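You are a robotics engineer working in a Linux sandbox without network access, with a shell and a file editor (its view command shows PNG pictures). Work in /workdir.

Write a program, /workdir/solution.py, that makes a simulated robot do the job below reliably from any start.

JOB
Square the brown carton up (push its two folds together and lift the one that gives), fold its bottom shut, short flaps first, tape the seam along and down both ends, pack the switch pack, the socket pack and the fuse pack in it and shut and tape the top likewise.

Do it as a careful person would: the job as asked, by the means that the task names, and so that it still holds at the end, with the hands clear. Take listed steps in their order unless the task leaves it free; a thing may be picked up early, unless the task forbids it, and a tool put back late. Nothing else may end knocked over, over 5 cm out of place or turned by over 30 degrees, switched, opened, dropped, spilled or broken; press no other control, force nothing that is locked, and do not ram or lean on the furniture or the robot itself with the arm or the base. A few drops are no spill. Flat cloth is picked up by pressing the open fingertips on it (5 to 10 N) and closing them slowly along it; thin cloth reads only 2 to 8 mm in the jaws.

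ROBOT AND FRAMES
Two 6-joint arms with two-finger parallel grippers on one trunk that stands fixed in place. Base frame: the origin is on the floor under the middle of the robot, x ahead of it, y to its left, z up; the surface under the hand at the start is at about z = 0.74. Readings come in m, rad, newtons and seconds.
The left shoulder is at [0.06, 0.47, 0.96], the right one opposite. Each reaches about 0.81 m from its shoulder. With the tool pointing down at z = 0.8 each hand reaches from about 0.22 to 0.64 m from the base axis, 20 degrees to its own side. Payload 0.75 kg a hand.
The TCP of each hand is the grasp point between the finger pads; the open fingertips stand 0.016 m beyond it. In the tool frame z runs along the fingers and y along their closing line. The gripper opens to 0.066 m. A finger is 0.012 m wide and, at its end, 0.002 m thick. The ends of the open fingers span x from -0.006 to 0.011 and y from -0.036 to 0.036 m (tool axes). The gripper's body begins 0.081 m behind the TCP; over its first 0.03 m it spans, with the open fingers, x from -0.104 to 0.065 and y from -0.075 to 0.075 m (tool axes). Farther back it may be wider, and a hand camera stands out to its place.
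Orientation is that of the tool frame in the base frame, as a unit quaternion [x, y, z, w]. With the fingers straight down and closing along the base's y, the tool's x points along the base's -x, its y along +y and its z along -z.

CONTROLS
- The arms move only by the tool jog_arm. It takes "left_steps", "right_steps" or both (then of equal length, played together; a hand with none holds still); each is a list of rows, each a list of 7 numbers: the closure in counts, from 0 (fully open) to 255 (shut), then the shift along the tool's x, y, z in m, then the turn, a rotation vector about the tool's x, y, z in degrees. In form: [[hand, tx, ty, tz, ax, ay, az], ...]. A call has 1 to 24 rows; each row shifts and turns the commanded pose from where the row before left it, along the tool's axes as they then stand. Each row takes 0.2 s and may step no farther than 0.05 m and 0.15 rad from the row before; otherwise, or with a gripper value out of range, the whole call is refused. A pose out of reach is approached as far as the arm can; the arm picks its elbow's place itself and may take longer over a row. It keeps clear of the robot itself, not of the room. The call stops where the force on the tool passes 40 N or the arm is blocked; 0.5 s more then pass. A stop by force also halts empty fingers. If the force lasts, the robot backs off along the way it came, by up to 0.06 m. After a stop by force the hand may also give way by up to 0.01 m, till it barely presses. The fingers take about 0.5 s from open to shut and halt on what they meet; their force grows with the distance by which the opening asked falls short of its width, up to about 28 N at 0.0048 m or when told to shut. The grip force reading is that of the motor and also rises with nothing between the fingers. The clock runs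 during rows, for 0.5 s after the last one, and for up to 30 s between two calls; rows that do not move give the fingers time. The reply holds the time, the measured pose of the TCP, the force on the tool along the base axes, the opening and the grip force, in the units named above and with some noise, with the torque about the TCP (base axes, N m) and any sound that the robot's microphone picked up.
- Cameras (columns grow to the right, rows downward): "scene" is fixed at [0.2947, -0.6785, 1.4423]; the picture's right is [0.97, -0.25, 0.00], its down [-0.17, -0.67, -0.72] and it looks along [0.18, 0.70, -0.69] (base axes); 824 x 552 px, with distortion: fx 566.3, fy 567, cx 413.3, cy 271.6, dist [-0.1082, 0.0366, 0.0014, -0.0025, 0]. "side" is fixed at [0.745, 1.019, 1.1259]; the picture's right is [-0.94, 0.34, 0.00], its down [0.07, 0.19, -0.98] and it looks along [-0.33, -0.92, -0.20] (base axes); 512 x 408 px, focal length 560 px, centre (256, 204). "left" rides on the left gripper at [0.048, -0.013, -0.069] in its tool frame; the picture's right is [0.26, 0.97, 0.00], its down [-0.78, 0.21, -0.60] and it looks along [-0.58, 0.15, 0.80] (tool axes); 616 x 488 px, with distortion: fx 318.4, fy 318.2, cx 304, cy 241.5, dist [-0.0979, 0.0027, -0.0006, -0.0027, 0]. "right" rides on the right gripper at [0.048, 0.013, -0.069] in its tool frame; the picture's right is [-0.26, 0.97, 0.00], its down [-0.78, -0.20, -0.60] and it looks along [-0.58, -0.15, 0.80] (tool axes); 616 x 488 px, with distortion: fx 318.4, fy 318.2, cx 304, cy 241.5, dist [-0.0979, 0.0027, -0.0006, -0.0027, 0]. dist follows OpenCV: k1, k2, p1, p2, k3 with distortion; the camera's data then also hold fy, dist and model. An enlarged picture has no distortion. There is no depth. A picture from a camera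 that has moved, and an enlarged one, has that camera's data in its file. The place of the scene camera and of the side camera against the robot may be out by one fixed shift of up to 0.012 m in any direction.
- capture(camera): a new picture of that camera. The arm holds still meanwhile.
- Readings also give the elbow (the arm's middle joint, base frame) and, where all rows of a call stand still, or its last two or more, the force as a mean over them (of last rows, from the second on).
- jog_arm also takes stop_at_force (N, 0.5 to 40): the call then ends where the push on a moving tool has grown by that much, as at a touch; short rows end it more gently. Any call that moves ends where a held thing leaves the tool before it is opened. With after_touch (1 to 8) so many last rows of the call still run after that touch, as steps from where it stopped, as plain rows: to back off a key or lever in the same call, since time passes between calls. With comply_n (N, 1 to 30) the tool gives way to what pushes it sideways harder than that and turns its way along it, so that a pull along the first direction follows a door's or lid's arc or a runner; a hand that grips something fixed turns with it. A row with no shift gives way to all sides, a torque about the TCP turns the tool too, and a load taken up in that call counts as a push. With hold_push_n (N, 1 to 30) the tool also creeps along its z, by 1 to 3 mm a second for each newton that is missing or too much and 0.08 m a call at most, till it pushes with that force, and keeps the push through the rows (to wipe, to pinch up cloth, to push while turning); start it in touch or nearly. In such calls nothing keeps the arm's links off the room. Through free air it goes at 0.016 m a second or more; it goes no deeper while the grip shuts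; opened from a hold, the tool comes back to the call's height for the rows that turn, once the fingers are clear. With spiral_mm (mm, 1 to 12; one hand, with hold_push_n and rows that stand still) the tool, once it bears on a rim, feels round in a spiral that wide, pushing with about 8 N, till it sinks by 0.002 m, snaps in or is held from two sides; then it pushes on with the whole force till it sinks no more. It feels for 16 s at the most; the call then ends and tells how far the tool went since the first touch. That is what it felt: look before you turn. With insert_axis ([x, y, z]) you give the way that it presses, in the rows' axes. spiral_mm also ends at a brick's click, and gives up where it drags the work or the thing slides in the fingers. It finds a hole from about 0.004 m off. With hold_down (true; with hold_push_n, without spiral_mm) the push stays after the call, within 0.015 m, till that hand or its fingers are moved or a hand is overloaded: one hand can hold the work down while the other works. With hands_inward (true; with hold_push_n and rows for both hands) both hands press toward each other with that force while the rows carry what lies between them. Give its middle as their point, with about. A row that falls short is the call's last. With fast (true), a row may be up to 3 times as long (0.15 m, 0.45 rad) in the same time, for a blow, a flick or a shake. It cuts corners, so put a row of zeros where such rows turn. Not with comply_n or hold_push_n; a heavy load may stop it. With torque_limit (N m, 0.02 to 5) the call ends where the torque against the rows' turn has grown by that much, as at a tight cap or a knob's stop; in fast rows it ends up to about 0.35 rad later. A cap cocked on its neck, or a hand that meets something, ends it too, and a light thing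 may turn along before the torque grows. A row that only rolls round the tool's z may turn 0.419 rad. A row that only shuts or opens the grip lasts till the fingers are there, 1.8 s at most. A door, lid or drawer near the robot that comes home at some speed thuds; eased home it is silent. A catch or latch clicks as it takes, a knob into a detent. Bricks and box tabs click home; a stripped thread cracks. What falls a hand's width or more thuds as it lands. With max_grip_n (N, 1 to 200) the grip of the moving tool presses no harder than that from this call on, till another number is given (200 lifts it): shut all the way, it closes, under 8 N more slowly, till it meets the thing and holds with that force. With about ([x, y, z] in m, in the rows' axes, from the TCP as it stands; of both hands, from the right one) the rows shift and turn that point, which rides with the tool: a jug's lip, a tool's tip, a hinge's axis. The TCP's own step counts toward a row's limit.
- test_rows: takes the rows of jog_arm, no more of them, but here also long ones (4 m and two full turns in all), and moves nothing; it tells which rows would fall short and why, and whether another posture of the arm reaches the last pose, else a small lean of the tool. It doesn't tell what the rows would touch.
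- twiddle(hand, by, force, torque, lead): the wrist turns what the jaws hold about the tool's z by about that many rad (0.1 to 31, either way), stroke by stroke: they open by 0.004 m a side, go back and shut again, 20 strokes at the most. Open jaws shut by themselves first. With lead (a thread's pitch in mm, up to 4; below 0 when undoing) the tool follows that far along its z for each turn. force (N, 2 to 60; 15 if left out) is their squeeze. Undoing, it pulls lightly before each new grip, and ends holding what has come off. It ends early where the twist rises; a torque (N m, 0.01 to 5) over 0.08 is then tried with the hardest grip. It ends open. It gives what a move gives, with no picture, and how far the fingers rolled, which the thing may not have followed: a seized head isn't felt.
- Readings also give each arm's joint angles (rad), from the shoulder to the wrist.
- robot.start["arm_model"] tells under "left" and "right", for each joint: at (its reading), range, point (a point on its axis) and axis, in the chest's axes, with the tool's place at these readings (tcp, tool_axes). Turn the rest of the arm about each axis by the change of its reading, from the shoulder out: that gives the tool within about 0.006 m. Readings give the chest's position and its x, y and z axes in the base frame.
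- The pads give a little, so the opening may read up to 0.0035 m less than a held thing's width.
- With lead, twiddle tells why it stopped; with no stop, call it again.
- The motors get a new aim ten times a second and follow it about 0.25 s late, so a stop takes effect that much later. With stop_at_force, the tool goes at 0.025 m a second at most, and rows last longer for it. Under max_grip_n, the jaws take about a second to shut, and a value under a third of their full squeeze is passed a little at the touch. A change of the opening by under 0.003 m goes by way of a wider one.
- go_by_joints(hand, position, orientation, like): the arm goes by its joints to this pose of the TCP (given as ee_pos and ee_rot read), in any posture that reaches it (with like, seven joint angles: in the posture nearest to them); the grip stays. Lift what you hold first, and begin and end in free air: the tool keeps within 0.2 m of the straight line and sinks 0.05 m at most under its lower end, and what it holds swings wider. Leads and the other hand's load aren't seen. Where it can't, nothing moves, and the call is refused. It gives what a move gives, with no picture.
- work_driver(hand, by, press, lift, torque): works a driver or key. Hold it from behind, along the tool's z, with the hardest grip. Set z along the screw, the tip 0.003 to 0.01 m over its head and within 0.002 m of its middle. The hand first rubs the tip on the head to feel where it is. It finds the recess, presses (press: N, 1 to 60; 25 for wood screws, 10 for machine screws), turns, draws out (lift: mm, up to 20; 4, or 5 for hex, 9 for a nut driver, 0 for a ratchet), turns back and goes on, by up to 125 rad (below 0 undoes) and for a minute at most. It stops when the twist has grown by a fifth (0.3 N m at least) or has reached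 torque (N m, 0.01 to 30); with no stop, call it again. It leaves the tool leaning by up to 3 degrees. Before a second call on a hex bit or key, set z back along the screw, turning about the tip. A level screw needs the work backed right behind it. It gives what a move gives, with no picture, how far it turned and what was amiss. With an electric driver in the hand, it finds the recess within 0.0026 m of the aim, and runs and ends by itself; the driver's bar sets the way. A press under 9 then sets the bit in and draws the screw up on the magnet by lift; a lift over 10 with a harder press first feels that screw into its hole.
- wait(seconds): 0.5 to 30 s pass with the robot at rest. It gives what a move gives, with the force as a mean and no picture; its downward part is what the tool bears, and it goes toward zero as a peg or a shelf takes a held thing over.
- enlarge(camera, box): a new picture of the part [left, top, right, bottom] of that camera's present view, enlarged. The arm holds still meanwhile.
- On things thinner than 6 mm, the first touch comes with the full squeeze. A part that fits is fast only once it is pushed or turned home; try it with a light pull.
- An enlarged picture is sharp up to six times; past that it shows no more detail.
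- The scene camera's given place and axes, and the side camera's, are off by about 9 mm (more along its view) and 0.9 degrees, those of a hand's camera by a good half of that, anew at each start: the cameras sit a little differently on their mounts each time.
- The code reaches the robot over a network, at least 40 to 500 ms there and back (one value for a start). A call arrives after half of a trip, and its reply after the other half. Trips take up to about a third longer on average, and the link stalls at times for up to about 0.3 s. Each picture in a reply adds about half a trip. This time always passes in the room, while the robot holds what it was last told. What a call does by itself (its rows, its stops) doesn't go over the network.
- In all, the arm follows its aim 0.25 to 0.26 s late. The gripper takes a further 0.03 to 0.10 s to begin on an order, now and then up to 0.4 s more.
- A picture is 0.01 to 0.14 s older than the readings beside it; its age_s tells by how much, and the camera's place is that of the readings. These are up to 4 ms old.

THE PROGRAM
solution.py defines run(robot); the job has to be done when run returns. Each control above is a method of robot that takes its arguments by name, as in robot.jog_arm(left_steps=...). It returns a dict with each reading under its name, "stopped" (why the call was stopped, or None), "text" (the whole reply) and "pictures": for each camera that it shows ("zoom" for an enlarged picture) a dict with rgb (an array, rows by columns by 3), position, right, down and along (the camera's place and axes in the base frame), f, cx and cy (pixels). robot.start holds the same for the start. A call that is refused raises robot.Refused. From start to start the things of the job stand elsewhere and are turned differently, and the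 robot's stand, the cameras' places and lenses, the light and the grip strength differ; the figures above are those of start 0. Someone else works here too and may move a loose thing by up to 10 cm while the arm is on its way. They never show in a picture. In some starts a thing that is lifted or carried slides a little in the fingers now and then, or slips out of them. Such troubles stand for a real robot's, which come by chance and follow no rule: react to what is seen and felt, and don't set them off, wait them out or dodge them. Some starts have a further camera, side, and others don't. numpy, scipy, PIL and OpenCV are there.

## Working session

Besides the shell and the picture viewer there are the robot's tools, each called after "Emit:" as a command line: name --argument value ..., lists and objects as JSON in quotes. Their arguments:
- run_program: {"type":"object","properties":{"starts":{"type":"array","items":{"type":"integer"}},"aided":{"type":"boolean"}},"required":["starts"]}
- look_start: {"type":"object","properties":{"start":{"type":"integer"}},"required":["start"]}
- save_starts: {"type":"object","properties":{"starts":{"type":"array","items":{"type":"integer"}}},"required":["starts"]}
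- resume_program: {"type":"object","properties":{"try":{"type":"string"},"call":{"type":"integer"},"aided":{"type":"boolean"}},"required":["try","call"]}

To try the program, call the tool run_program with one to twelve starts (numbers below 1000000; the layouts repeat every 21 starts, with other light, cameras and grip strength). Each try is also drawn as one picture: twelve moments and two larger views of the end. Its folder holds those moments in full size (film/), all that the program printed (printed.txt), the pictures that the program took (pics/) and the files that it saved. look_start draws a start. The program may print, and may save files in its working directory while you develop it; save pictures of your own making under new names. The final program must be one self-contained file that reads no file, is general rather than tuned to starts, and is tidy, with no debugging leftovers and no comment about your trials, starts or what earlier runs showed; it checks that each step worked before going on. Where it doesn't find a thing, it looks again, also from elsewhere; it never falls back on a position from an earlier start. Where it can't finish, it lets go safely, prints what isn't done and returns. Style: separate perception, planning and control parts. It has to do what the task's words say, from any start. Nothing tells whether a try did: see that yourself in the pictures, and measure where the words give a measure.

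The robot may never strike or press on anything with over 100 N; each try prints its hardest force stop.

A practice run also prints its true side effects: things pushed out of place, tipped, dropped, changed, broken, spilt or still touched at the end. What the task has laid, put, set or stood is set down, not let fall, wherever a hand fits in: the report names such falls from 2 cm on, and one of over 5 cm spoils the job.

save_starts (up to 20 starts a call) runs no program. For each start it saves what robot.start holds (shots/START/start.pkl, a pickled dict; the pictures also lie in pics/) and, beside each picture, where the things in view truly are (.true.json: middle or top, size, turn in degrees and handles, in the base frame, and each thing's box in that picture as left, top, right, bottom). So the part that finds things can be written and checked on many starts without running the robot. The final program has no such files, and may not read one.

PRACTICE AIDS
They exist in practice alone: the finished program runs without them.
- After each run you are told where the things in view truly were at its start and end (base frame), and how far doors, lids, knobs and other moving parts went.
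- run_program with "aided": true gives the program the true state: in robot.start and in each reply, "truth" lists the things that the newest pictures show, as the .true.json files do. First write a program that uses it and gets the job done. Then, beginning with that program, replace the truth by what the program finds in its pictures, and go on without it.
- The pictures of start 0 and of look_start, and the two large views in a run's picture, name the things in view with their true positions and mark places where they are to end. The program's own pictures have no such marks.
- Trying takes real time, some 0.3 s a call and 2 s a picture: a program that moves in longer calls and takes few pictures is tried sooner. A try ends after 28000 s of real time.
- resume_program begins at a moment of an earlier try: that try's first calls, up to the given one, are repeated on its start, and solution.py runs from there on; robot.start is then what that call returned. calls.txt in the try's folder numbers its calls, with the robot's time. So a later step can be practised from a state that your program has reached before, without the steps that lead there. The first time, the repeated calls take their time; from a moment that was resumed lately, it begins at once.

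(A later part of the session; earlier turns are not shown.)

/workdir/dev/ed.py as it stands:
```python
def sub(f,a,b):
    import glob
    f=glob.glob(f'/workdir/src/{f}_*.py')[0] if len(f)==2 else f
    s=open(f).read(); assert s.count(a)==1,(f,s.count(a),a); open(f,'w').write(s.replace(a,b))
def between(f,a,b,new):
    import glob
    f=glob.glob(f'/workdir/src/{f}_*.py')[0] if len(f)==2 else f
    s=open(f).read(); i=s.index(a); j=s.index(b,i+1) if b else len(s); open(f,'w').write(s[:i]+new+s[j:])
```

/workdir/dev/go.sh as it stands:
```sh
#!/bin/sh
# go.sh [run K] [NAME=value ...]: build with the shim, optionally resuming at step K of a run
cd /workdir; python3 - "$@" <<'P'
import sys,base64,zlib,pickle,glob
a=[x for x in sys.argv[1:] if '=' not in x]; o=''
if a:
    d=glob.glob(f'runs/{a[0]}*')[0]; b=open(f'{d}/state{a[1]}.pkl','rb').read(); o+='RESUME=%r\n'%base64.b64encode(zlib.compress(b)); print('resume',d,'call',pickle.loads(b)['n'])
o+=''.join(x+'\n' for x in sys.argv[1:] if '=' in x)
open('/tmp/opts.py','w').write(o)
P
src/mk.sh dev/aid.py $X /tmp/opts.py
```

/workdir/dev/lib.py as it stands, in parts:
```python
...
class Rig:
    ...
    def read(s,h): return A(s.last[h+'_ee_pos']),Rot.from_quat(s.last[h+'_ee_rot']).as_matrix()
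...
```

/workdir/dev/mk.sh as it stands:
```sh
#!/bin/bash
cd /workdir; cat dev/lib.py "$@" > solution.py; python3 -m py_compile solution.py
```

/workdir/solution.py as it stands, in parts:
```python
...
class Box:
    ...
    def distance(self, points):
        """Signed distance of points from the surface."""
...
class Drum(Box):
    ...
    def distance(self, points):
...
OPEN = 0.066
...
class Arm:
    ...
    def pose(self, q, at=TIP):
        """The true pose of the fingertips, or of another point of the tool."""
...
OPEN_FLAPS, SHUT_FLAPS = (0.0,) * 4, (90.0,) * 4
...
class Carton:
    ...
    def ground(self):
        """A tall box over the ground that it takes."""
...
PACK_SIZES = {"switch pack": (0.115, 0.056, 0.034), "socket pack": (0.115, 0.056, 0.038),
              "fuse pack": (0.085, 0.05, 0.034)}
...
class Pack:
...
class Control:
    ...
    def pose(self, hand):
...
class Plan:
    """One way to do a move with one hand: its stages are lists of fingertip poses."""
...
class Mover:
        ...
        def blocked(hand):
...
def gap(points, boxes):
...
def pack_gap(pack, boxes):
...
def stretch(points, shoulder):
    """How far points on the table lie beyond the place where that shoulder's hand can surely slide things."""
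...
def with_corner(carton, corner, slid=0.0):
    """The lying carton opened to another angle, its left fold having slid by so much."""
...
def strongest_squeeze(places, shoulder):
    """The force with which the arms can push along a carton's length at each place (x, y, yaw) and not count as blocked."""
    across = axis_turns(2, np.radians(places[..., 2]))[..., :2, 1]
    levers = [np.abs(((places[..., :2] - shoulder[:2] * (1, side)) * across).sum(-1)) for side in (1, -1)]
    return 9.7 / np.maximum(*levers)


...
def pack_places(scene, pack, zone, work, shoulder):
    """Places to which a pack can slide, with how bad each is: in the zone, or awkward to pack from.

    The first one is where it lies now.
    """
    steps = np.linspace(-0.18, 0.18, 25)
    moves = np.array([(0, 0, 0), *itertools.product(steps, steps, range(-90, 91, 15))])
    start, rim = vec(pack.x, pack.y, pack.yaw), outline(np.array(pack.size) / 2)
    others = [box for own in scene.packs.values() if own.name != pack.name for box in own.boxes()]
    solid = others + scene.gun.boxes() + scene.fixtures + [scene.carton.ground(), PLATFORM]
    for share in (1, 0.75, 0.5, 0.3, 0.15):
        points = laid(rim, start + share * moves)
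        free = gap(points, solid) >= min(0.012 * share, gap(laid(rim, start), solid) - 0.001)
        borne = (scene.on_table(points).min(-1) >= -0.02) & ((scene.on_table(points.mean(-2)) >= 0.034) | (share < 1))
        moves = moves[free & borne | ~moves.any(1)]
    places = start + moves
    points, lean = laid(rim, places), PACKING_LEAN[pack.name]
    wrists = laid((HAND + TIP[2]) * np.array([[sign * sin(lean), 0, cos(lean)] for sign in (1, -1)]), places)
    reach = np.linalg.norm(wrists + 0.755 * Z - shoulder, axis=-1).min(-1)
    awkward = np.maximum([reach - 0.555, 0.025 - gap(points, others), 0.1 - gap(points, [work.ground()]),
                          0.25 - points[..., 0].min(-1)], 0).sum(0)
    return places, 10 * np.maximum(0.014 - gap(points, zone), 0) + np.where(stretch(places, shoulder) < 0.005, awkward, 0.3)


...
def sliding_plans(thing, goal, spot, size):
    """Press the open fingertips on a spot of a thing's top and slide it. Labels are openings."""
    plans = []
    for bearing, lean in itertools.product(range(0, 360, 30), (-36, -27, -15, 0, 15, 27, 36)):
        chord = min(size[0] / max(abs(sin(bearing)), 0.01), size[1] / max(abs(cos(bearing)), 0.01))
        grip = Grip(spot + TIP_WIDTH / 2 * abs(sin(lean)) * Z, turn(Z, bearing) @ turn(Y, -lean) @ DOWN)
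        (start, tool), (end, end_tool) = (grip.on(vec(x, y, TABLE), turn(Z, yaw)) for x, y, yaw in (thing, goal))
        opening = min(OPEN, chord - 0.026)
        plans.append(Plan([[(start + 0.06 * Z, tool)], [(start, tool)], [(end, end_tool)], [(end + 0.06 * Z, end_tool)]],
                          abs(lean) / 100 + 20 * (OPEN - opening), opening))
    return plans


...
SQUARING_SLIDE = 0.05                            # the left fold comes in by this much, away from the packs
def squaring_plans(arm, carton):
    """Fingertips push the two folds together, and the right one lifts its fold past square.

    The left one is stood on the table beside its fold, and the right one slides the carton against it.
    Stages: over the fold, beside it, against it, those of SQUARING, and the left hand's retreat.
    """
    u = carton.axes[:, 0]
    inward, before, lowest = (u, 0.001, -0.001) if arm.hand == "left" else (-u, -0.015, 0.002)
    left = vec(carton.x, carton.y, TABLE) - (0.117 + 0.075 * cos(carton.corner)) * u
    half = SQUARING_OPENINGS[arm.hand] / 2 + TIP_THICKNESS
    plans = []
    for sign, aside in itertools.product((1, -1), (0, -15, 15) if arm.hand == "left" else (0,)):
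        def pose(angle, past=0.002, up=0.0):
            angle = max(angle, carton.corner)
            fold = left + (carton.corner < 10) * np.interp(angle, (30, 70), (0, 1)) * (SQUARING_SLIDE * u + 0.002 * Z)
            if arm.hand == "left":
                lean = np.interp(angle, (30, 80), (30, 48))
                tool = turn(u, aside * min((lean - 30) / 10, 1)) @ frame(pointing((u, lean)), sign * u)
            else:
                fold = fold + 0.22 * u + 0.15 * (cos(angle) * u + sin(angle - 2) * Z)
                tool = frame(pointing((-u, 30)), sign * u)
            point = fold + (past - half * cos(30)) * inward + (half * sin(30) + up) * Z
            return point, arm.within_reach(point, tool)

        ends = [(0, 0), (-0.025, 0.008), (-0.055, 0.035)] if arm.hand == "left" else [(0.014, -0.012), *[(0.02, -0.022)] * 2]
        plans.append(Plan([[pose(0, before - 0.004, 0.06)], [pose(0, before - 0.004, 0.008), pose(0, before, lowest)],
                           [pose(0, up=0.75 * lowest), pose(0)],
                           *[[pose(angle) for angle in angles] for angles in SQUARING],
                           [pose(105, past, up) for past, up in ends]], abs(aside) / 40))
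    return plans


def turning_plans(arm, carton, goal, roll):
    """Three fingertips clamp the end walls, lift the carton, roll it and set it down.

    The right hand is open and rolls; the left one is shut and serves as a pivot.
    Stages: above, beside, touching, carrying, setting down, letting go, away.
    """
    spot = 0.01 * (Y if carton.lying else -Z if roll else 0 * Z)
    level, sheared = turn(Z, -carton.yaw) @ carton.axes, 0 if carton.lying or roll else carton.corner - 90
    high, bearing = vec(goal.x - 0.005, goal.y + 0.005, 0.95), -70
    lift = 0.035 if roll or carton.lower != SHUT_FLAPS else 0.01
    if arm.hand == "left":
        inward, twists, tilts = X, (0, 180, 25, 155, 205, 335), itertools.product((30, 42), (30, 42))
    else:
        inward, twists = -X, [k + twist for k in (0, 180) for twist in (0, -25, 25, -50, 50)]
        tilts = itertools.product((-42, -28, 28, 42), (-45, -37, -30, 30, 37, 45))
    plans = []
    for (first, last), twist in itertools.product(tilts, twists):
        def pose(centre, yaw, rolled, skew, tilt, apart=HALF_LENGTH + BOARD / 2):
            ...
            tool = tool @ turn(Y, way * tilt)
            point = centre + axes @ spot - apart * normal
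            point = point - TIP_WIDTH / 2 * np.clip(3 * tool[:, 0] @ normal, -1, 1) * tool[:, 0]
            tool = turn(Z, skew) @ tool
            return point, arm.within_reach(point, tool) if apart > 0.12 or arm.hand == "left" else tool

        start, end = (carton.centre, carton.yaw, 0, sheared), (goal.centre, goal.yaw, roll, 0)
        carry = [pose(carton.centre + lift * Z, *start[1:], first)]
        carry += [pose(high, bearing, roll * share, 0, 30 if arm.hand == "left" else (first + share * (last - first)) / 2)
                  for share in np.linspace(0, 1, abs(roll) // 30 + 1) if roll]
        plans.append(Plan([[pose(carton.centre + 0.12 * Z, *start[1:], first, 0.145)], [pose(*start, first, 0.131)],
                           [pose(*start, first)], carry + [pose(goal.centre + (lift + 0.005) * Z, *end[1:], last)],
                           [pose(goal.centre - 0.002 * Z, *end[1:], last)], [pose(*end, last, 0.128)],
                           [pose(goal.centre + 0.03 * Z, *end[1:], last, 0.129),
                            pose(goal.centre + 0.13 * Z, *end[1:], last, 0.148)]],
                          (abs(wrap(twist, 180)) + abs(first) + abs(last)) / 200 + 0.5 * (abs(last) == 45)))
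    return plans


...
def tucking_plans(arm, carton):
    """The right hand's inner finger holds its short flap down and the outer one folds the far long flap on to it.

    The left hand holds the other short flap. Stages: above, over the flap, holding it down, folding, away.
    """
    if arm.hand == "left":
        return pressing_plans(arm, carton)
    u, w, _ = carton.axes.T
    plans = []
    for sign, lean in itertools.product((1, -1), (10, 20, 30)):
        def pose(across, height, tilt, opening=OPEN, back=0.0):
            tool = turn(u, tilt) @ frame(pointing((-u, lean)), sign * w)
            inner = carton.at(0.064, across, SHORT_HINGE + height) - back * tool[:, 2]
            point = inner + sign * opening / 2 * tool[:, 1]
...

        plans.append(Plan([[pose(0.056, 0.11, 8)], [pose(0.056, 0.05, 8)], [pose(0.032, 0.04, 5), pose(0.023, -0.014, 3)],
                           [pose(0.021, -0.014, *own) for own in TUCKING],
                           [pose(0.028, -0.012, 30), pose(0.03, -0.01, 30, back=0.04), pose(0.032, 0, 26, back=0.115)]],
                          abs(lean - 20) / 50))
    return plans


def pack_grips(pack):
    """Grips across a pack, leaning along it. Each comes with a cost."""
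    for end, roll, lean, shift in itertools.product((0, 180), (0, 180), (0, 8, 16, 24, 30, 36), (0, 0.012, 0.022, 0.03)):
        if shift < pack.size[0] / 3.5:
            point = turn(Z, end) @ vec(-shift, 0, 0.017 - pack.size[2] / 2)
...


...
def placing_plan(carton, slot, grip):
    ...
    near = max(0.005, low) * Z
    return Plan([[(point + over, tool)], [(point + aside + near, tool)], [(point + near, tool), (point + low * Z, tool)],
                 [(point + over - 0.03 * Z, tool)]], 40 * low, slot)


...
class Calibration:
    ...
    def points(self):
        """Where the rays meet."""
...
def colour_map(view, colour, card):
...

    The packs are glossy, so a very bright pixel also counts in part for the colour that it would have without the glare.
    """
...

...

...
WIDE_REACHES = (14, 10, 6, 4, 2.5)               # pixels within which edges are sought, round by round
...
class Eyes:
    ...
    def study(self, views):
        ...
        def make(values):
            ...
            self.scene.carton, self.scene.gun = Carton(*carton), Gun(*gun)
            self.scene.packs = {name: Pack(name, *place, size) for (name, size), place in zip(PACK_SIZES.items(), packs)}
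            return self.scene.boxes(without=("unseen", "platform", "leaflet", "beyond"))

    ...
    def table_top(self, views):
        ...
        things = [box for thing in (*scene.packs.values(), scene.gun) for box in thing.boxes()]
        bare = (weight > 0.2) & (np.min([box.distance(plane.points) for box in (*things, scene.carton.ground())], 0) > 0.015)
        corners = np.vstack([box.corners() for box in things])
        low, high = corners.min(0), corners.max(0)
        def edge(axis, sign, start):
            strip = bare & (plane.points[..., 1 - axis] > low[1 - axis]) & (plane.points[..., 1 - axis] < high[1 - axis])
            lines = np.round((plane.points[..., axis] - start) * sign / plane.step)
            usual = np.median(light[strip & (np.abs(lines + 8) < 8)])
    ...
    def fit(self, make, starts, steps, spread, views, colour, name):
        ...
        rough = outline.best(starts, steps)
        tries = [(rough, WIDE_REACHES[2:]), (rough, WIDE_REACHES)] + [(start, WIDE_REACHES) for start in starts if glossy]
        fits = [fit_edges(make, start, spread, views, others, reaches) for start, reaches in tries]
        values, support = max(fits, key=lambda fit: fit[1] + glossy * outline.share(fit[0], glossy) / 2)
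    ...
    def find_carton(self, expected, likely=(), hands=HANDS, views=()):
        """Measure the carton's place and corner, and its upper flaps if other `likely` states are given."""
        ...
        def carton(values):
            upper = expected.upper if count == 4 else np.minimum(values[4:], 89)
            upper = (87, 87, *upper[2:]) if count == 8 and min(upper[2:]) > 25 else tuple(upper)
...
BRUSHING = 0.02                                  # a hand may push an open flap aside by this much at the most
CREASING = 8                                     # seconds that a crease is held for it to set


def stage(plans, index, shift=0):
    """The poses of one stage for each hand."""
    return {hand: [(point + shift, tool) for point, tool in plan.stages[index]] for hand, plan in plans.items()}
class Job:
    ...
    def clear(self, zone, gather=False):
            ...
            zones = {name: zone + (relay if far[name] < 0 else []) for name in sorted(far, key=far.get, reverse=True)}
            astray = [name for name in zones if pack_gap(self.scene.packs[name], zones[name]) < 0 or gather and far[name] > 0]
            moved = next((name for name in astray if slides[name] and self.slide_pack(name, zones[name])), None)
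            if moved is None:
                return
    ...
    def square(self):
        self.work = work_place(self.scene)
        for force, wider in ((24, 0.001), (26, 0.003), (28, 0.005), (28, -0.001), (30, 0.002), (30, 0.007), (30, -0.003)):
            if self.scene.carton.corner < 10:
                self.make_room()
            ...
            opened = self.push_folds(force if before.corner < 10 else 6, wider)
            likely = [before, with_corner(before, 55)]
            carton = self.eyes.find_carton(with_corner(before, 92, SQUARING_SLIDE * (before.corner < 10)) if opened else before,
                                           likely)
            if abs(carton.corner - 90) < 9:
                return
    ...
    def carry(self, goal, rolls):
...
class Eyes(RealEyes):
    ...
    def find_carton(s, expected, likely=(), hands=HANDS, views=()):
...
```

```bash
cd /workdir && cat > /tmp/e.py <<'E'
exec(open('/workdir/dev/ed.py').read())
sub('p5','roll or carton.lower != SHUT_FLAPS else','roll or min(carton.lower) < 70 else')
sub('p8','np.minimum(values[4:], 89)','np.clip(values[4:], -110, 89)')
sub('p5','"""The force with which the arms can push along a carton\'s length at each place (x, y, yaw) and not count as blocked."""','"""How hard the arms can push along a carton\'s length at each place (x, y, yaw) and not count as blocked."""')
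sub('p5','''    return places, 10 * np.maximum(0.014 - gap(points, zone), 0) + np.where(stretch(places, shoulder) < 0.005, awkward, 0.3)
''','''    awkward = np.where(stretch(places, shoulder) < 0.005, awkward, 0.3)
    return places, 10 * np.maximum(0.014 - gap(points, zone), 0) + awkward
''')
sub('p5','''        plans.append(Plan([[(start + 0.06 * Z, tool)], [(start, tool)], [(end, end_tool)], [(end + 0.06 * Z, end_tool)]],
                          abs(lean) / 100 + 20 * (OPEN - opening), opening))
''','''        stages = [[(start + 0.06 * Z, tool)], [(start, tool)], [(end, end_tool)], [(end + 0.06 * Z, end_tool)]]
        plans.append(Plan(stages, abs(lean) / 100 + 20 * (OPEN - opening), opening))
''')
sub('p5','''        ends = [(0, 0), (-0.025, 0.008), (-0.055, 0.035)] if arm.hand == "left" else [(0.014, -0.012), *[(0.02, -0.022)] * 2]
''','')
sub('p5','''    inward, before, lowest = (u, 0.001, -0.001) if arm.hand == "left" else (-u, -0.015, 0.002)
''','''    if arm.hand == "left":
        inward, before, lowest, ends = u, 0.001, -0.001, [(0, 0), (-0.025, 0.008), (-0.055, 0.035)]
    else:
        inward, before, lowest, ends = -u, -0.015, 0.002, [(0.014, -0.012), (0.02, -0.022), (0.02, -0.022)]
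''')
sub('p5','''        carry += [pose(high, bearing, roll * share, 0, 30 if arm.hand == "left" else (first + share * (last - first)) / 2)
                  for share in np.linspace(0, 1, abs(roll) // 30 + 1) if roll]
''','''        for share in np.linspace(0, 1, abs(roll) // 30 + 1) if roll else ():
            tilt = 30 if arm.hand == "left" else (first + share * (last - first)) / 2
            carry.append(pose(high, bearing, roll * share, 0, tilt))
''')
sub('p5','''        plans.append(Plan([[pose(0.056, 0.11, 8)], [pose(0.056, 0.05, 8)], [pose(0.032, 0.04, 5), pose(0.023, -0.014, 3)],
''','''        plans.append(Plan([[pose(0.056, 0.11, 8)], [pose(0.056, 0.05, 8)],
                           [pose(0.032, 0.04, 5), pose(0.023, -0.014, 3)],
''')
sub('p5','''    for end, roll, lean, shift in itertools.product((0, 180), (0, 180), (0, 8, 16, 24, 30, 36), (0, 0.012, 0.022, 0.03)):
''','''    leans, shifts = (0, 8, 16, 24, 30, 36), (0, 0.012, 0.022, 0.03)
    for end, roll, lean, shift in itertools.product((0, 180), (0, 180), leans, shifts):
''')
sub('p5','''    return Plan([[(point + over, tool)], [(point + aside + near, tool)], [(point + near, tool), (point + low * Z, tool)],
                 [(point + over - 0.03 * Z, tool)]], 40 * low, slot)
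''','''    return Plan([[(point + over, tool)], [(point + aside + near, tool)],
                 [(point + near, tool), (point + low * Z, tool)], [(point + over - 0.03 * Z, tool)]], 40 * low, slot)
''')
sub('p7','    The packs are glossy, so a very bright pixel also counts in part for the colour that it would have without the glare.','    The packs are glossy, so a very bright pixel also counts in part for the colour it would have without the glare.')
sub('p8','''            self.scene.packs = {name: Pack(name, *place, size) for (name, size), place in zip(PACK_SIZES.items(), packs)}
''','''            self.scene.packs = {name: Pack(name, *place, PACK_SIZES[name]) for name, place in zip(PACK_SIZES, packs)}
''')
sub('p8','''        bare = (weight > 0.2) & (np.min([box.distance(plane.points) for box in (*things, scene.carton.ground())], 0) > 0.015)
''','''        bare = (weight > 0.2) & (gap(plane.points[..., None, :], [*things, scene.carton.ground()]) > 0.015)
''')
sub('p8','''            strip = bare & (plane.points[..., 1 - axis] > low[1 - axis]) & (plane.points[..., 1 - axis] < high[1 - axis])
''','''            across = plane.points[..., 1 - axis]
            strip = bare & (across > low[1 - axis]) & (across < high[1 - axis])
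''')
sub('p8','''        tries = [(rough, WIDE_REACHES[2:]), (rough, WIDE_REACHES)] + [(start, WIDE_REACHES) for start in starts if glossy]
''','''        tries = [(rough, WIDE_REACHES[2:])] + [(start, WIDE_REACHES) for start in [rough] + (starts if glossy else [])]
''')
sub('p9','''            astray = [name for name in zones if pack_gap(self.scene.packs[name], zones[name]) < 0 or gather and far[name] > 0]
''','''            astray = [name for name in zones
                      if pack_gap(self.scene.packs[name], zones[name]) < 0 or gather and far[name] > 0]
''')
sub('p9','''        for force, wider in ((24, 0.001), (26, 0.003), (28, 0.005), (28, -0.001), (30, 0.002), (30, 0.007), (30, -0.003)):
''','''        for force, wider in SQUEEZES:
''')
sub('p9','''CREASING = 8                                     # seconds that a crease is held for it to set
''','''CREASING = 8                                     # seconds that a crease is held for it to set

# Try by try: how hard the flat carton's folds are pushed together, and how much wider the right hand is opened for it.
SQUEEZES = ((24, 0.001), (26, 0.003), (28, 0.005), (28, -0.001), (30, 0.002), (30, 0.007), (30, -0.003))
''')
sub('p9','''            likely = [before, with_corner(before, 55)]
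            carton = self.eyes.find_carton(with_corner(before, 92, SQUARING_SLIDE * (before.corner < 10)) if opened else before,
                                           likely)
''','''            expected = with_corner(before, 92, SQUARING_SLIDE * (before.corner < 10)) if opened else before
            carton = self.eyes.find_carton(expected, [before, with_corner(before, 55)])
''')
E
python3 /tmp/e.py; awk 'length>120{print FILENAME": "FNR": "length}' src/*.py; dev/go.sh TRUST=True; OMP_NUM_THREADS=1 python3 dev/mock.py 5 | tail -2; python3 -m pyflakes solution.py 2>&1 | head
```

```text
    l room 0.004 margin 0.03 cost 0.55 r room 0.021 margin 0.20 cost 0.52 carrying
ok 25s calls 405 pics 59 robot 949s
python3.13: No module named pyflakes
```

Emit:
run_program --starts '[20,41,44,45,46,47,48,49,50,51,52,53]'

```text
start 20: the program ran to its end; ended at 1341 s after 607 calls; force stops 0; side effects: none; picture: runs/081_start20/film.png
truly, at the start (base frame, m): brown carton middle [0.455, -0.156, 0.742], turned -71.0 degrees; switch pack middle [0.344, 0.049, 0.757], turned 164.0 degrees; brown carton inside top [0.413, -0.17, 0.818], turned -71.0 degrees; socket pack middle [0.495, 0.086, 0.759], turned 5.0 degrees; fuse pack middle [0.639, -0.091, 0.757], turned -73.0 degrees; brown carton back bottom flap middle [0.418, -0.327, 0.751], turned to 0.0 degrees (shut 90.0, open 0.0); brown carton front bottom flap middle [0.371, -0.184, 0.742], turned to 0.0 degrees (shut 90.0, open 0.0); brown carton left bottom flap middle [0.363, -0.15, 0.748], turned to 0.0 degrees (shut 90.0, open 0.0); brown carton back wall middle [0.503, -0.298, 0.751], turned to 178.0 degrees (shut 90.0, open 0.0); brown carton left wall middle [0.444, -0.123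, 0.748], turned to 2.0 degrees (shut 90.0, open 0.0); brown carton back top flap middle [0.587, -0.27, 0.751], turned to 0.0 degrees (shut 90.0, open 0.0); brown carton front top flap middle [0.539, -0.128, 0.742], turned to 0.0 degrees (shut 90.0, open 0.0); brown carton left top flap middle [0.524, -0.096, 0.748], turned to 0.0 degrees (shut 90.0, open 0.0); red tape gun middle [0.584, -0.487, 0.769], turned 2.0 degrees; carton leaflet middle [0.807, -0.161, 0.873], turned -88.0 degrees
truly, at the end (base frame, m): brown carton middle [0.426, -0.032, 0.792], turned -40.0 degrees; switch pack middle [0.411, -0.121, 0.764], turned -41.0 degrees; brown carton inside top [0.376, -0.091, 0.748], turned -40.0 degrees; socket pack middle [0.413, -0.122, 0.8], turned -41.0 degrees; fuse pack middle [0.33, -0.05, 0.764], turned -40.0 degrees; brown carton right top flap middle [0.433, -0.139, 0.839], turned to 89.9 degrees (shut 90.0, open 0.0); brown carton back top flap middle [0.352, -0.121, 0.843], turned to 90.1 degrees (shut 90.0, open 0.0); brown carton front top flap middle [0.401, -0.061, 0.843], turned to 90.2 degrees (shut 90.0, open 0.0)
truly, parts that move: brown carton back bottom flap turns from 90 (shut) to 0 (open) degrees: 0 at the start, 0 to 90.3 on the way, 90 at the end; brown carton front bottom flap turns from 90 (shut) to 0 (open) degrees: 0 at the start, 0 to 90.4 on the way, 90 at the end; brown carton left bottom flap turns from 90 (shut) to 0 (open) degrees: 0 at the start, 0 to 150 on the way, 89.7 at the end; brown carton back wall turns from 90 (shut) to 0 (open) degrees: 178 at the start, 45 to 178 on the way, 90.6 at the end; brown carton left wall turns from 90 (shut) to 0 (open) degrees: 2 at the start, 2 to 135 on the way, 89.4 at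 the end; brown carton back top flap turns from 90 (shut) to 0 (open) degrees: 0 at the start, -31.4 to 90.3 on the way, 90.1 at the end; brown carton front top flap turns from 90 (shut) to 0 (open) degrees: 0 at the start, -33.6 to 90.3 on the way, 90.2 at the end; brown carton left top flap turns from 90 (shut) to 0 (open) degrees: 0 at the start, -102.3 to 96.6 on the way, 89.8 at the end
== 0 look the table over @0 0s 
== 1 square the carton up @42 71s 
== 2 stand the carton bottom up @106 157s 
== 3 fold the bottom shut @122 173s 
== 4 tape the bottom @159 215s 
  strip |rrr|r|rrr|rrrrrrr|r|||r||r||||r|s (-8 0 -2) lateral 0 0
== 5 stand the carton on its bottom @235 319s 
== 6 open the top flaps wide @278 379s 
== 7 pack the switch pack @315 412s 
== 8 pack the socket pack @335 443s 
== 9 pack the fuse pack @390 528s 
== 10 fold the top shut @430 581s 
== 11 tape the top @496 660s 
  strip |rrr||rrrr|rrrrrr|r|||r||r||||r|s (-5 0 -1) lateral 0 0
end @605

start 41: the program ran to its end; ended at 1296 s after 597 calls; force stops 0; side effects: none; picture: runs/081_start41/film.png
truly, at the start (base frame, m): brown carton middle [0.455, -0.156, 0.742], turned -71.0 degrees; switch pack middle [0.344, 0.049, 0.757], turned 164.0 degrees; brown carton inside top [0.413, -0.17, 0.818], turned -71.0 degrees; socket pack middle [0.495, 0.086, 0.759], turned 5.0 degrees; fuse pack middle [0.639, -0.091, 0.757], turned -73.0 degrees; brown carton back bottom flap middle [0.418, -0.327, 0.751], turned to 0.0 degrees (shut 90.0, open 0.0); brown carton right bottom flap middle [0.433, -0.359, 0.744], turned to -0.0 degrees (shut 90.0, open 0.0); brown carton left wall middle [0.444, -0.123, 0.748], turned to 2.0 degrees (shut 90.0, open 0.0); brown carton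 back wall middle [0.503, -0.298, 0.751], turned to 178.0 degrees (shut 90.0, open 0.0); brown carton left bottom flap middle [0.363, -0.15, 0.748], turned to 0.0 degrees (shut 90.0, open 0.0); brown carton front bottom flap middle [0.371, -0.184, 0.742], turned to 0.0 degrees (shut 90.0, open 0.0); brown carton right wall middle [0.514, -0.332, 0.744], turned to 2.0 degrees (shut 90.0, open 0.0); brown carton left top flap middle [0.524, -0.096, 0.748], turned to 0.0 degrees (shut 90.0, open 0.0); brown carton back top flap middle [0.587, -0.27, 0.751], turned to 0.0 degrees (shut 90.0, open 0.0); brown carton front top flap middle [0.539, -0.128, 0.742], turned to 0.0 degrees (shut 90.0, open 0.0); brown carton right top flap middle [0.594, -0.305, 0.744], turned to -0.0 degrees (shut 90.0, open 0.0)
truly, at the end (base frame, m): brown carton middle [0.428, -0.035, 0.792], turned -40.0 degrees; switch pack middle [0.414, -0.123, 0.764], turned -41.0 degrees; brown carton inside top [0.379, -0.094, 0.748], turned -40.0 degrees; socket pack middle [0.418, -0.123, 0.8], turned -43.0 degrees; fuse pack middle [0.33, -0.054, 0.764], turned -41.0 degrees
truly, parts that move: brown carton back bottom flap turns from 90 (shut) to 0 (open) degrees: 0 at the start, -0.6 to 90.3 on the way, 90 at the end; brown carton right bottom flap turns from 90 (shut) to 0 (open) degrees: -0 at the start, -0 to 150.7 on the way, 89.7 at the end; brown carton left wall turns from 90 (shut) to 0 (open) degrees: 2 at the start, 2 to 135 on the way, 89.5 at the end; brown carton back wall turns from 90 (shut) to 0 (open) degrees: 178 at the start, 45 to 178 on the way, 90.5 at the end; brown carton left bottom flap turns from 90 (shut) to 0 (open) degrees: 0 at the start, 0 to 149.8 on the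 way, 89.7 at the end; brown carton front bottom flap turns from 90 (shut) to 0 (open) degrees: 0 at the start, -0.4 to 90.4 on the way, 90 at the end; brown carton right wall turns from 90 (shut) to 0 (open) degrees: 2 at the start, 2 to 135 on the way, 89.5 at the end; brown carton left top flap turns from 90 (shut) to 0 (open) degrees: 0 at the start, -103.5 to 98.8 on the way, 89.8 at the end
== 0 look the table over @0 0s 
== 1 square the carton up @40 82s 
== 2 stand the carton bottom up @105 163s 
== 3 fold the bottom shut @120 180s 
== 4 tape the bottom @158 222s 
  strip |rrr||rrrr|rrrrrr|r|||r|||||r||||s (-16 0 -10) lateral 0 0
== 5 stand the carton on its bottom @239 319s 
== 6 open the top flaps wide @281 392s 
== 7 pack the switch pack @318 430s 
== 8 pack the socket pack @338 462s 
== 9 pack the fuse pack @378 528s 
== 10 fold the top shut @411 572s 
439 ['tuck:2411', 'fold_top'] STOP stopped in row 2 (right hand): the held thing left the tool; the commanded pose is now the measured one
== 11 tape the top @481 654s 
  strip |rsrr|r||rrrr|rrrrrr|r|||r|||||r|||sr|s (-10 0 -11) lateral 0 0
end @595

start 44: the program ran to its end; ended at 1277 s after 565 calls; force stops 0; side effects: none; picture: runs/081_start44/film.png
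truly, at the start (base frame, m): brown carton middle [0.447, -0.16, 0.742], turned -66.0 degrees; switch pack middle [0.461, 0.164, 0.757], turned -152.0 degrees; brown carton inside top [0.406, -0.178, 0.818], turned -66.0 degrees; socket pack middle [0.637, 0.156, 0.759], turned -32.0 degrees; fuse pack middle [0.525, 0.036, 0.757], turned 87.0 degrees; brown carton left bottom flap middle [0.355, -0.162, 0.748], turned to 0.0 degrees (shut 90.0, open 0.0); brown carton front bottom flap middle [0.366, -0.196, 0.742], turned to 0.0 degrees (shut 90.0, open 0.0); brown carton left wall middle [0.433, -0.128, 0.748], turned to 2.0 degrees (shut 90.0, open 0.0); brown carton back bottom flap middle [0.427, -0.333, 0.751], turned to 0.0 degrees (shut 90.0, open 0.0); brown carton back wall middle [0.508, -0.296, 0.751], turned to 178.0 degrees (shut 90.0, open 0.0); brown carton right bottom flap middle [0.445, -0.363, 0.744], turned to -0.0 degrees (shut 90.0, open 0.0); brown carton left top flap middle [0.51, -0.093, 0.748], turned to 0.0 degrees (shut 90.0, open 0.0); brown carton right wall middle [0.522, -0.329, 0.744], turned to 2.0 degrees (shut 90.0, open 0.0); brown carton front top flap middle [0.528, -0.123, 0.742], turned to 0.0 degrees (shut 90.0, open 0.0); brown carton back top flap middle [0.589, -0.26, 0.751], turned to 0.0 degrees (shut 90.0, open 0.0); brown carton right top flap middle [0.6, -0.294, 0.744], turned to -0.0 degrees (shut 90.0, open 0.0)
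truly, at the end (base frame, m): brown carton middle [0.482, -0.03, 0.792], turned -39.0 degrees; switch pack middle [0.473, -0.12, 0.764], turned -40.0 degrees; brown carton inside top [0.433, -0.089, 0.748], turned -39.0 degrees; socket pack middle [0.47, -0.119, 0.8], turned -40.0 degrees; fuse pack middle [0.387, -0.052, 0.764], turned 142.0 degrees
truly, parts that move: brown carton left bottom flap turns from 90 (shut) to 0 (open) degrees: 0 at the start, 0 to 149.7 on the way, 89.7 at the end; brown carton front bottom flap turns from 90 (shut) to 0 (open) degrees: 0 at the start, -2.8 to 90.4 on the way, 90 at the end; brown carton left wall turns from 90 (shut) to 0 (open) degrees: 2 at the start, 2 to 135 on the way, 89.4 at the end; brown carton back bottom flap turns from 90 (shut) to 0 (open) degrees: 0 at the start, -3.2 to 90.4 on the way, 90 at the end; brown carton back wall turns from 90 (shut) to 0 (open) degrees: 178 at the start, 45 to 178 on the way, 90.6 at the end; brown carton right bottom flap turns from 90 (shut) to 0 (open) degrees: -0 at the start, -0 to 151.3 on the way, 89.7 at the end; brown carton left top flap turns from 90 (shut) to 0 (open) degrees: 0 at the start, -103 to 96.9 on the way, 89.9 at the end; brown carton right wall turns from 90 (shut) to 0 (open) degrees: 2 at the start, 2 to 135 on the way, 89.4 at the end
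== 0 look the table over @0 0s 
== 1 square the carton up @40 85s 
== 2 stand the carton bottom up @87 140s 
== 3 fold the bottom shut @102 163s 
== 4 tape the bottom @139 203s 
  strip |rr||r|r|rrrr|rrrrrr|||||r|||||r|||s (-1 0 0) lateral 0 0
== 5 stand the carton on its bottom @218 304s 
== 6 open the top flaps wide @274 405s 
== 7 pack the switch pack @312 446s 
== 8 pack the socket pack @334 482s 
== 9 pack the fuse pack @361 521s 
== 10 fold the top shut @386 559s 
== 11 tape the top @453 637s 
  strip |rsrrr|r|rrr|rrrrrr|r|||r||||||r||sr|s (-8 0 -2) lateral 0 0
end @563

start 45: the program ran to its end; ended at 1237 s after 567 calls; force stops 0; side effects: none; picture: runs/081_start45/film.png
truly, at the start (base frame, m): switch pack middle [0.394, 0.199, 0.757], turned -23.0 degrees; brown carton inside top [0.397, -0.023, 0.818], turned -81.0 degrees; socket pack middle [0.609, 0.167, 0.759], turned -26.0 degrees; fuse pack middle [0.633, -0.07, 0.757], turned 108.0 degrees; brown carton left bottom flap middle [0.352, 0.006, 0.748], turned to 0.0 degrees (shut 90.0, open 0.0); brown carton left wall middle [0.436, 0.019, 0.748], turned to 2.0 degrees (shut 90.0, open 0.0); brown carton front bottom flap middle [0.353, -0.03, 0.742], turned to 0.0 degrees (shut 90.0, open 0.0); brown carton back bottom flap middle [0.376, -0.178, 0.751], turned to 0.0 degrees (shut 90.0, open 0.0); brown carton left top flap middle [0.52, 0.032, 0.748], turned to 0.0 degrees (shut 90.0, open 0.0); brown carton right bottom flap middle [0.386, -0.212, 0.744], turned to -0.0 degrees (shut 90.0, open 0.0); brown carton front top flap middle [0.529, -0.002, 0.742], turned to 0.0 degrees (shut 90.0, open 0.0); brown carton back wall middle [0.464, -0.164, 0.751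], turned to 178.0 degrees (shut 90.0, open 0.0); brown carton right wall middle [0.47, -0.199, 0.744], turned to 2.0 degrees (shut 90.0, open 0.0); brown carton back top flap middle [0.552, -0.151, 0.751], turned to 0.0 degrees (shut 90.0, open 0.0); brown carton right top flap middle [0.553, -0.186, 0.744], turned to -0.0 degrees (shut 90.0, open 0.0); red tape gun middle [0.43, -0.377, 0.769], turned -2.0 degrees
truly, at the end (base frame, m): brown carton middle [0.429, -0.022, 0.792], turned -40.0 degrees; switch pack middle [0.42, -0.113, 0.764], turned -40.0 degrees; brown carton inside top [0.38, -0.08, 0.748], turned -40.0 degrees; socket pack middle [0.417, -0.112, 0.8], turned -40.0 degrees; fuse pack middle [0.335, -0.047, 0.764], turned 139.0 degrees
truly, parts that move: brown carton left bottom flap turns from 90 (shut) to 0 (open) degrees: 0 at the start, 0 to 149.9 on the way, 89.7 at the end; brown carton left wall turns from 90 (shut) to 0 (open) degrees: 2 at the start, 2 to 134.7 on the way, 87.5 at the end; brown carton front bottom flap turns from 90 (shut) to 0 (open) degrees: 0 at the start, 0 to 90.3 on the way, 90 at the end; brown carton back bottom flap turns from 90 (shut) to 0 (open) degrees: 0 at the start, 0 to 90.3 on the way, 90 at the end; brown carton left top flap turns from 90 (shut) to 0 (open) degrees: 0 at the start, -104.5 to 98.2 on the way, 89.9 at the end; brown carton right bottom flap turns from 90 (shut) to 0 (open) degrees: -0 at the start, -0 to 148.7 on the way, 89.7 at the end; brown carton front top flap turns from 90 (shut) to 0 (open) degrees: 0 at the start, -35.2 to 90.3 on the way, 90.2 at the end; brown carton back wall turns from 90 (shut) to 0 (open) degrees: 178 at the start, 45.3 to 178 on the way, 92.5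 at the end
== 0 look the table over @0 0s 
== 1 square the carton up @40 62s 
== 2 stand the carton bottom up @106 157s 
== 3 fold the bottom shut @120 174s 
== 4 tape the bottom @157 213s 
  strip |rrr||rrrrr|rrrrrr|r||||r||||r||||s (-11 0 -9) lateral 0 0
== 5 stand the carton on its bottom @234 315s 
== 6 open the top flaps wide @276 380s 
== 7 pack the switch pack @313 412s 
== 8 pack the socket pack @334 442s 
== 9 pack the fuse pack @364 493s 
== 10 fold the top shut @396 540s 
== 11 tape the top @461 617s 
  strip |rrr|r|rrrr|rrrrrr|r|||r|r|||||r|s (-16 0 -8) lateral 0 0
end @565

start 46: the program ran to its end; ended at 1180 s after 563 calls; force stops 0; side effects: none; picture: runs/081_start46/film.png
truly, at the start (base frame, m): brown carton middle [0.404, -0.041, 0.742], turned -73.0 degrees; switch pack middle [0.311, 0.188, 0.757], turned -50.0 degrees; brown carton inside top [0.361, -0.054, 0.818], turned -73.0 degrees; socket pack middle [0.485, 0.178, 0.759], turned 89.0 degrees; fuse pack middle [0.597, 0.167, 0.757], turned 28.0 degrees; brown carton left bottom flap middle [0.312, -0.032, 0.748], turned to 0.0 degrees (shut 90.0, open 0.0); brown carton front bottom flap middle [0.319, -0.067, 0.742], turned to 0.0 degrees (shut 90.0, open 0.0); brown carton left wall middle [0.394, -0.008, 0.748], turned to 2.0 degrees (shut 90.0, open 0.0); brown carton back bottom flap middle [0.363, -0.21, 0.751], turned to 0.0 degrees (shut 90.0, open 0.0); brown carton back wall middle [0.447, -0.184, 0.751], turned to 178.0 degrees (shut 90.0, open 0.0); brown carton left top flap middle [0.475, 0.017, 0.748], turned to 0.0 degrees (shut 90.0, open 0.0); brown carton right bottom flap middle [0.376, -0.243, 0.744], turned to -0.0 degrees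 (shut 90.0, open 0.0); brown carton front top flap middle [0.489, -0.015, 0.742], turned to 0.0 degrees (shut 90.0, open 0.0); brown carton right wall middle [0.458, -0.218, 0.744], turned to 2.0 degrees (shut 90.0, open 0.0); brown carton back top flap middle [0.532, -0.159, 0.751], turned to 0.0 degrees (shut 90.0, open 0.0); brown carton right top flap middle [0.539, -0.193, 0.744], turned to -0.0 degrees (shut 90.0, open 0.0)
truly, at the end (base frame, m): brown carton middle [0.427, -0.028, 0.792], turned -40.0 degrees; switch pack middle [0.413, -0.116, 0.764], turned -40.0 degrees; brown carton inside top [0.378, -0.087, 0.748], turned -40.0 degrees; socket pack middle [0.419, -0.12, 0.8], turned 140.0 degrees; fuse pack middle [0.335, -0.05, 0.764], turned -39.0 degrees
truly, parts that move: brown carton left bottom flap turns from 90 (shut) to 0 (open) degrees: 0 at the start, 0 to 150.3 on the way, 89.7 at the end; brown carton front bottom flap turns from 90 (shut) to 0 (open) degrees: 0 at the start, 0 to 90.4 on the way, 90 at the end; brown carton left wall turns from 90 (shut) to 0 (open) degrees: 2 at the start, 2 to 135 on the way, 88.2 at the end; brown carton back bottom flap turns from 90 (shut) to 0 (open) degrees: 0 at the start, -0.1 to 90.4 on the way, 90 at the end; brown carton back wall turns from 90 (shut) to 0 (open) degrees: 178 at the start, 45 to 178 on the way, 91.8 at the end; brown carton left top flap turns from 90 (shut) to 0 (open) degrees: 0 at the start, -104.2 to 98.1 on the way, 89.9 at the end; brown carton right bottom flap turns from 90 (shut) to 0 (open) degrees: -0 at the start, -0 to 151.3 on the way, 89.7 at the end; brown carton front top flap turns from 90 (shut) to 0 (open) degrees: 0 at the start, -34.5 to 90.3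 on the way, 90.2 at the end
== 0 look the table over @0 0s 
== 1 square the carton up @40 64s 
== 2 stand the carton bottom up @102 143s 
== 3 fold the bottom shut @117 161s 
== 4 tape the bottom @154 202s 
  strip |rrr|r|rrr|rrrrrr|r|||r||||||r|||s (-6 0 -4) lateral 0 0
== 5 stand the carton on its bottom @233 309s 
== 6 open the top flaps wide @276 369s 
== 7 pack the switch pack @313 402s 
== 8 pack the socket pack @334 432s 
== 9 pack the fuse pack @359 473s 
== 10 fold the top shut @391 517s 
== 11 tape the top @458 599s 
  strip |rrr|r|rrrr|rrrrrr|r|||r||r||||r|s (-7 0 -5) lateral 0 0
end @561

start 47: the program ran to its end; ended at 1321 s after 543 calls; force stops 0; side effects: none; picture: runs/081_start47/film.png
truly, at the start (base frame, m): brown carton middle [0.375, -0.03, 0.742], turned -90.0 degrees; switch pack middle [0.316, 0.207, 0.757], turned -83.0 degrees; brown carton inside top [0.33, -0.03, 0.818], turned -90.0 degrees; socket pack middle [0.467, 0.208, 0.759], turned 126.0 degrees; fuse pack middle [0.605, 0.085, 0.757], turned 81.0 degrees; brown carton front bottom flap middle [0.286, -0.03, 0.742], turned to 0.0 degrees (shut 90.0, open 0.0); brown carton left bottom flap middle [0.29, 0.005, 0.748], turned to 0.0 degrees (shut 90.0, open 0.0); brown carton back bottom flap middle [0.286, -0.18, 0.751], turned to 0.0 degrees (shut 90.0, open 0.0); brown carton left wall middle [0.375, 0.005, 0.748], turned to 2.0 degrees (shut 90.0, open 0.0); brown carton back wall middle [0.375, -0.18, 0.751], turned to 178.0 degrees (shut 90.0, open 0.0); brown carton right bottom flap middle [0.29, -0.215, 0.744], turned to -0.0 degrees (shut 90.0, open 0.0); brown carton right wall middle [0.375, -0.215, 0.744], turned to 2.0 degrees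 (shut 90.0, open 0.0); brown carton left top flap middle [0.46, 0.005, 0.748], turned to 0.0 degrees (shut 90.0, open 0.0); brown carton front top flap middle [0.464, -0.03, 0.742], turned to 0.0 degrees (shut 90.0, open 0.0); brown carton back top flap middle [0.464, -0.18, 0.751], turned to 0.0 degrees (shut 90.0, open 0.0); brown carton right top flap middle [0.46, -0.215, 0.744], turned to -0.0 degrees (shut 90.0, open 0.0)
truly, at the end (base frame, m): brown carton middle [0.43, -0.024, 0.792], turned -39.0 degrees; switch pack middle [0.418, -0.113, 0.764], turned -39.0 degrees; brown carton inside top [0.381, -0.084, 0.748], turned -39.0 degrees; socket pack middle [0.418, -0.114, 0.8], turned 140.0 degrees; fuse pack middle [0.334, -0.047, 0.764], turned -40.0 degrees
truly, parts that move: brown carton front bottom flap turns from 90 (shut) to 0 (open) degrees: 0 at the start, -1.3 to 90.4 on the way, 90 at the end; brown carton left bottom flap turns from 90 (shut) to 0 (open) degrees: 0 at the start, 0 to 149.7 on the way, 89.7 at the end; brown carton back bottom flap turns from 90 (shut) to 0 (open) degrees: 0 at the start, -1.5 to 90.3 on the way, 90 at the end; brown carton left wall turns from 90 (shut) to 0 (open) degrees: 2 at the start, 2 to 135 on the way, 89.5 at the end; brown carton back wall turns from 90 (shut) to 0 (open) degrees: 178 at the start, 45 to 178 on the way, 90.5 at the end; brown carton right bottom flap turns from 90 (shut) to 0 (open) degrees: -0 at the start, -0 to 150.5 on the way, 89.7 at the end; brown carton right wall turns from 90 (shut) to 0 (open) degrees: 2 at the start, 2 to 135 on the way, 89.5 at the end; brown carton left top flap turns from 90 (shut) to 0 (open) degrees: 0 at the start, -103.9 to 97.8 on the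 way, 89.9 at the end
== 0 look the table over @0 0s 
== 1 square the carton up @40 89s 
== 2 stand the carton bottom up @79 148s 
== 3 fold the bottom shut @93 166s 
== 4 tape the bottom @130 211s 
  strip |rrr|r|rrr|rrrrrr|r|||r|r||||r|s (-7 0 -3) lateral 0 0
== 5 stand the carton on its bottom @210 320s 
== 6 open the top flaps wide @252 391s 
== 7 pack the switch pack @289 430s 
== 8 pack the socket pack @310 468s 
== 9 pack the fuse pack @336 515s 
== 10 fold the top shut @370 558s 
397 ['tuck:2411', 'fold_top'] STOP stopped in row 2 (right hand): the held thing left the tool; the commanded pose is now the measured one
== 11 tape the top @440 646s 
  strip |rrr|r|rrr|rrrrrr|r|||r||r||||r|s (-9 0 -3) lateral 0 0
end @541

start 48: the program ran to its end; ended at 1222 s after 555 calls; force stops 0; side effects: none; picture: runs/081_start48/film.png
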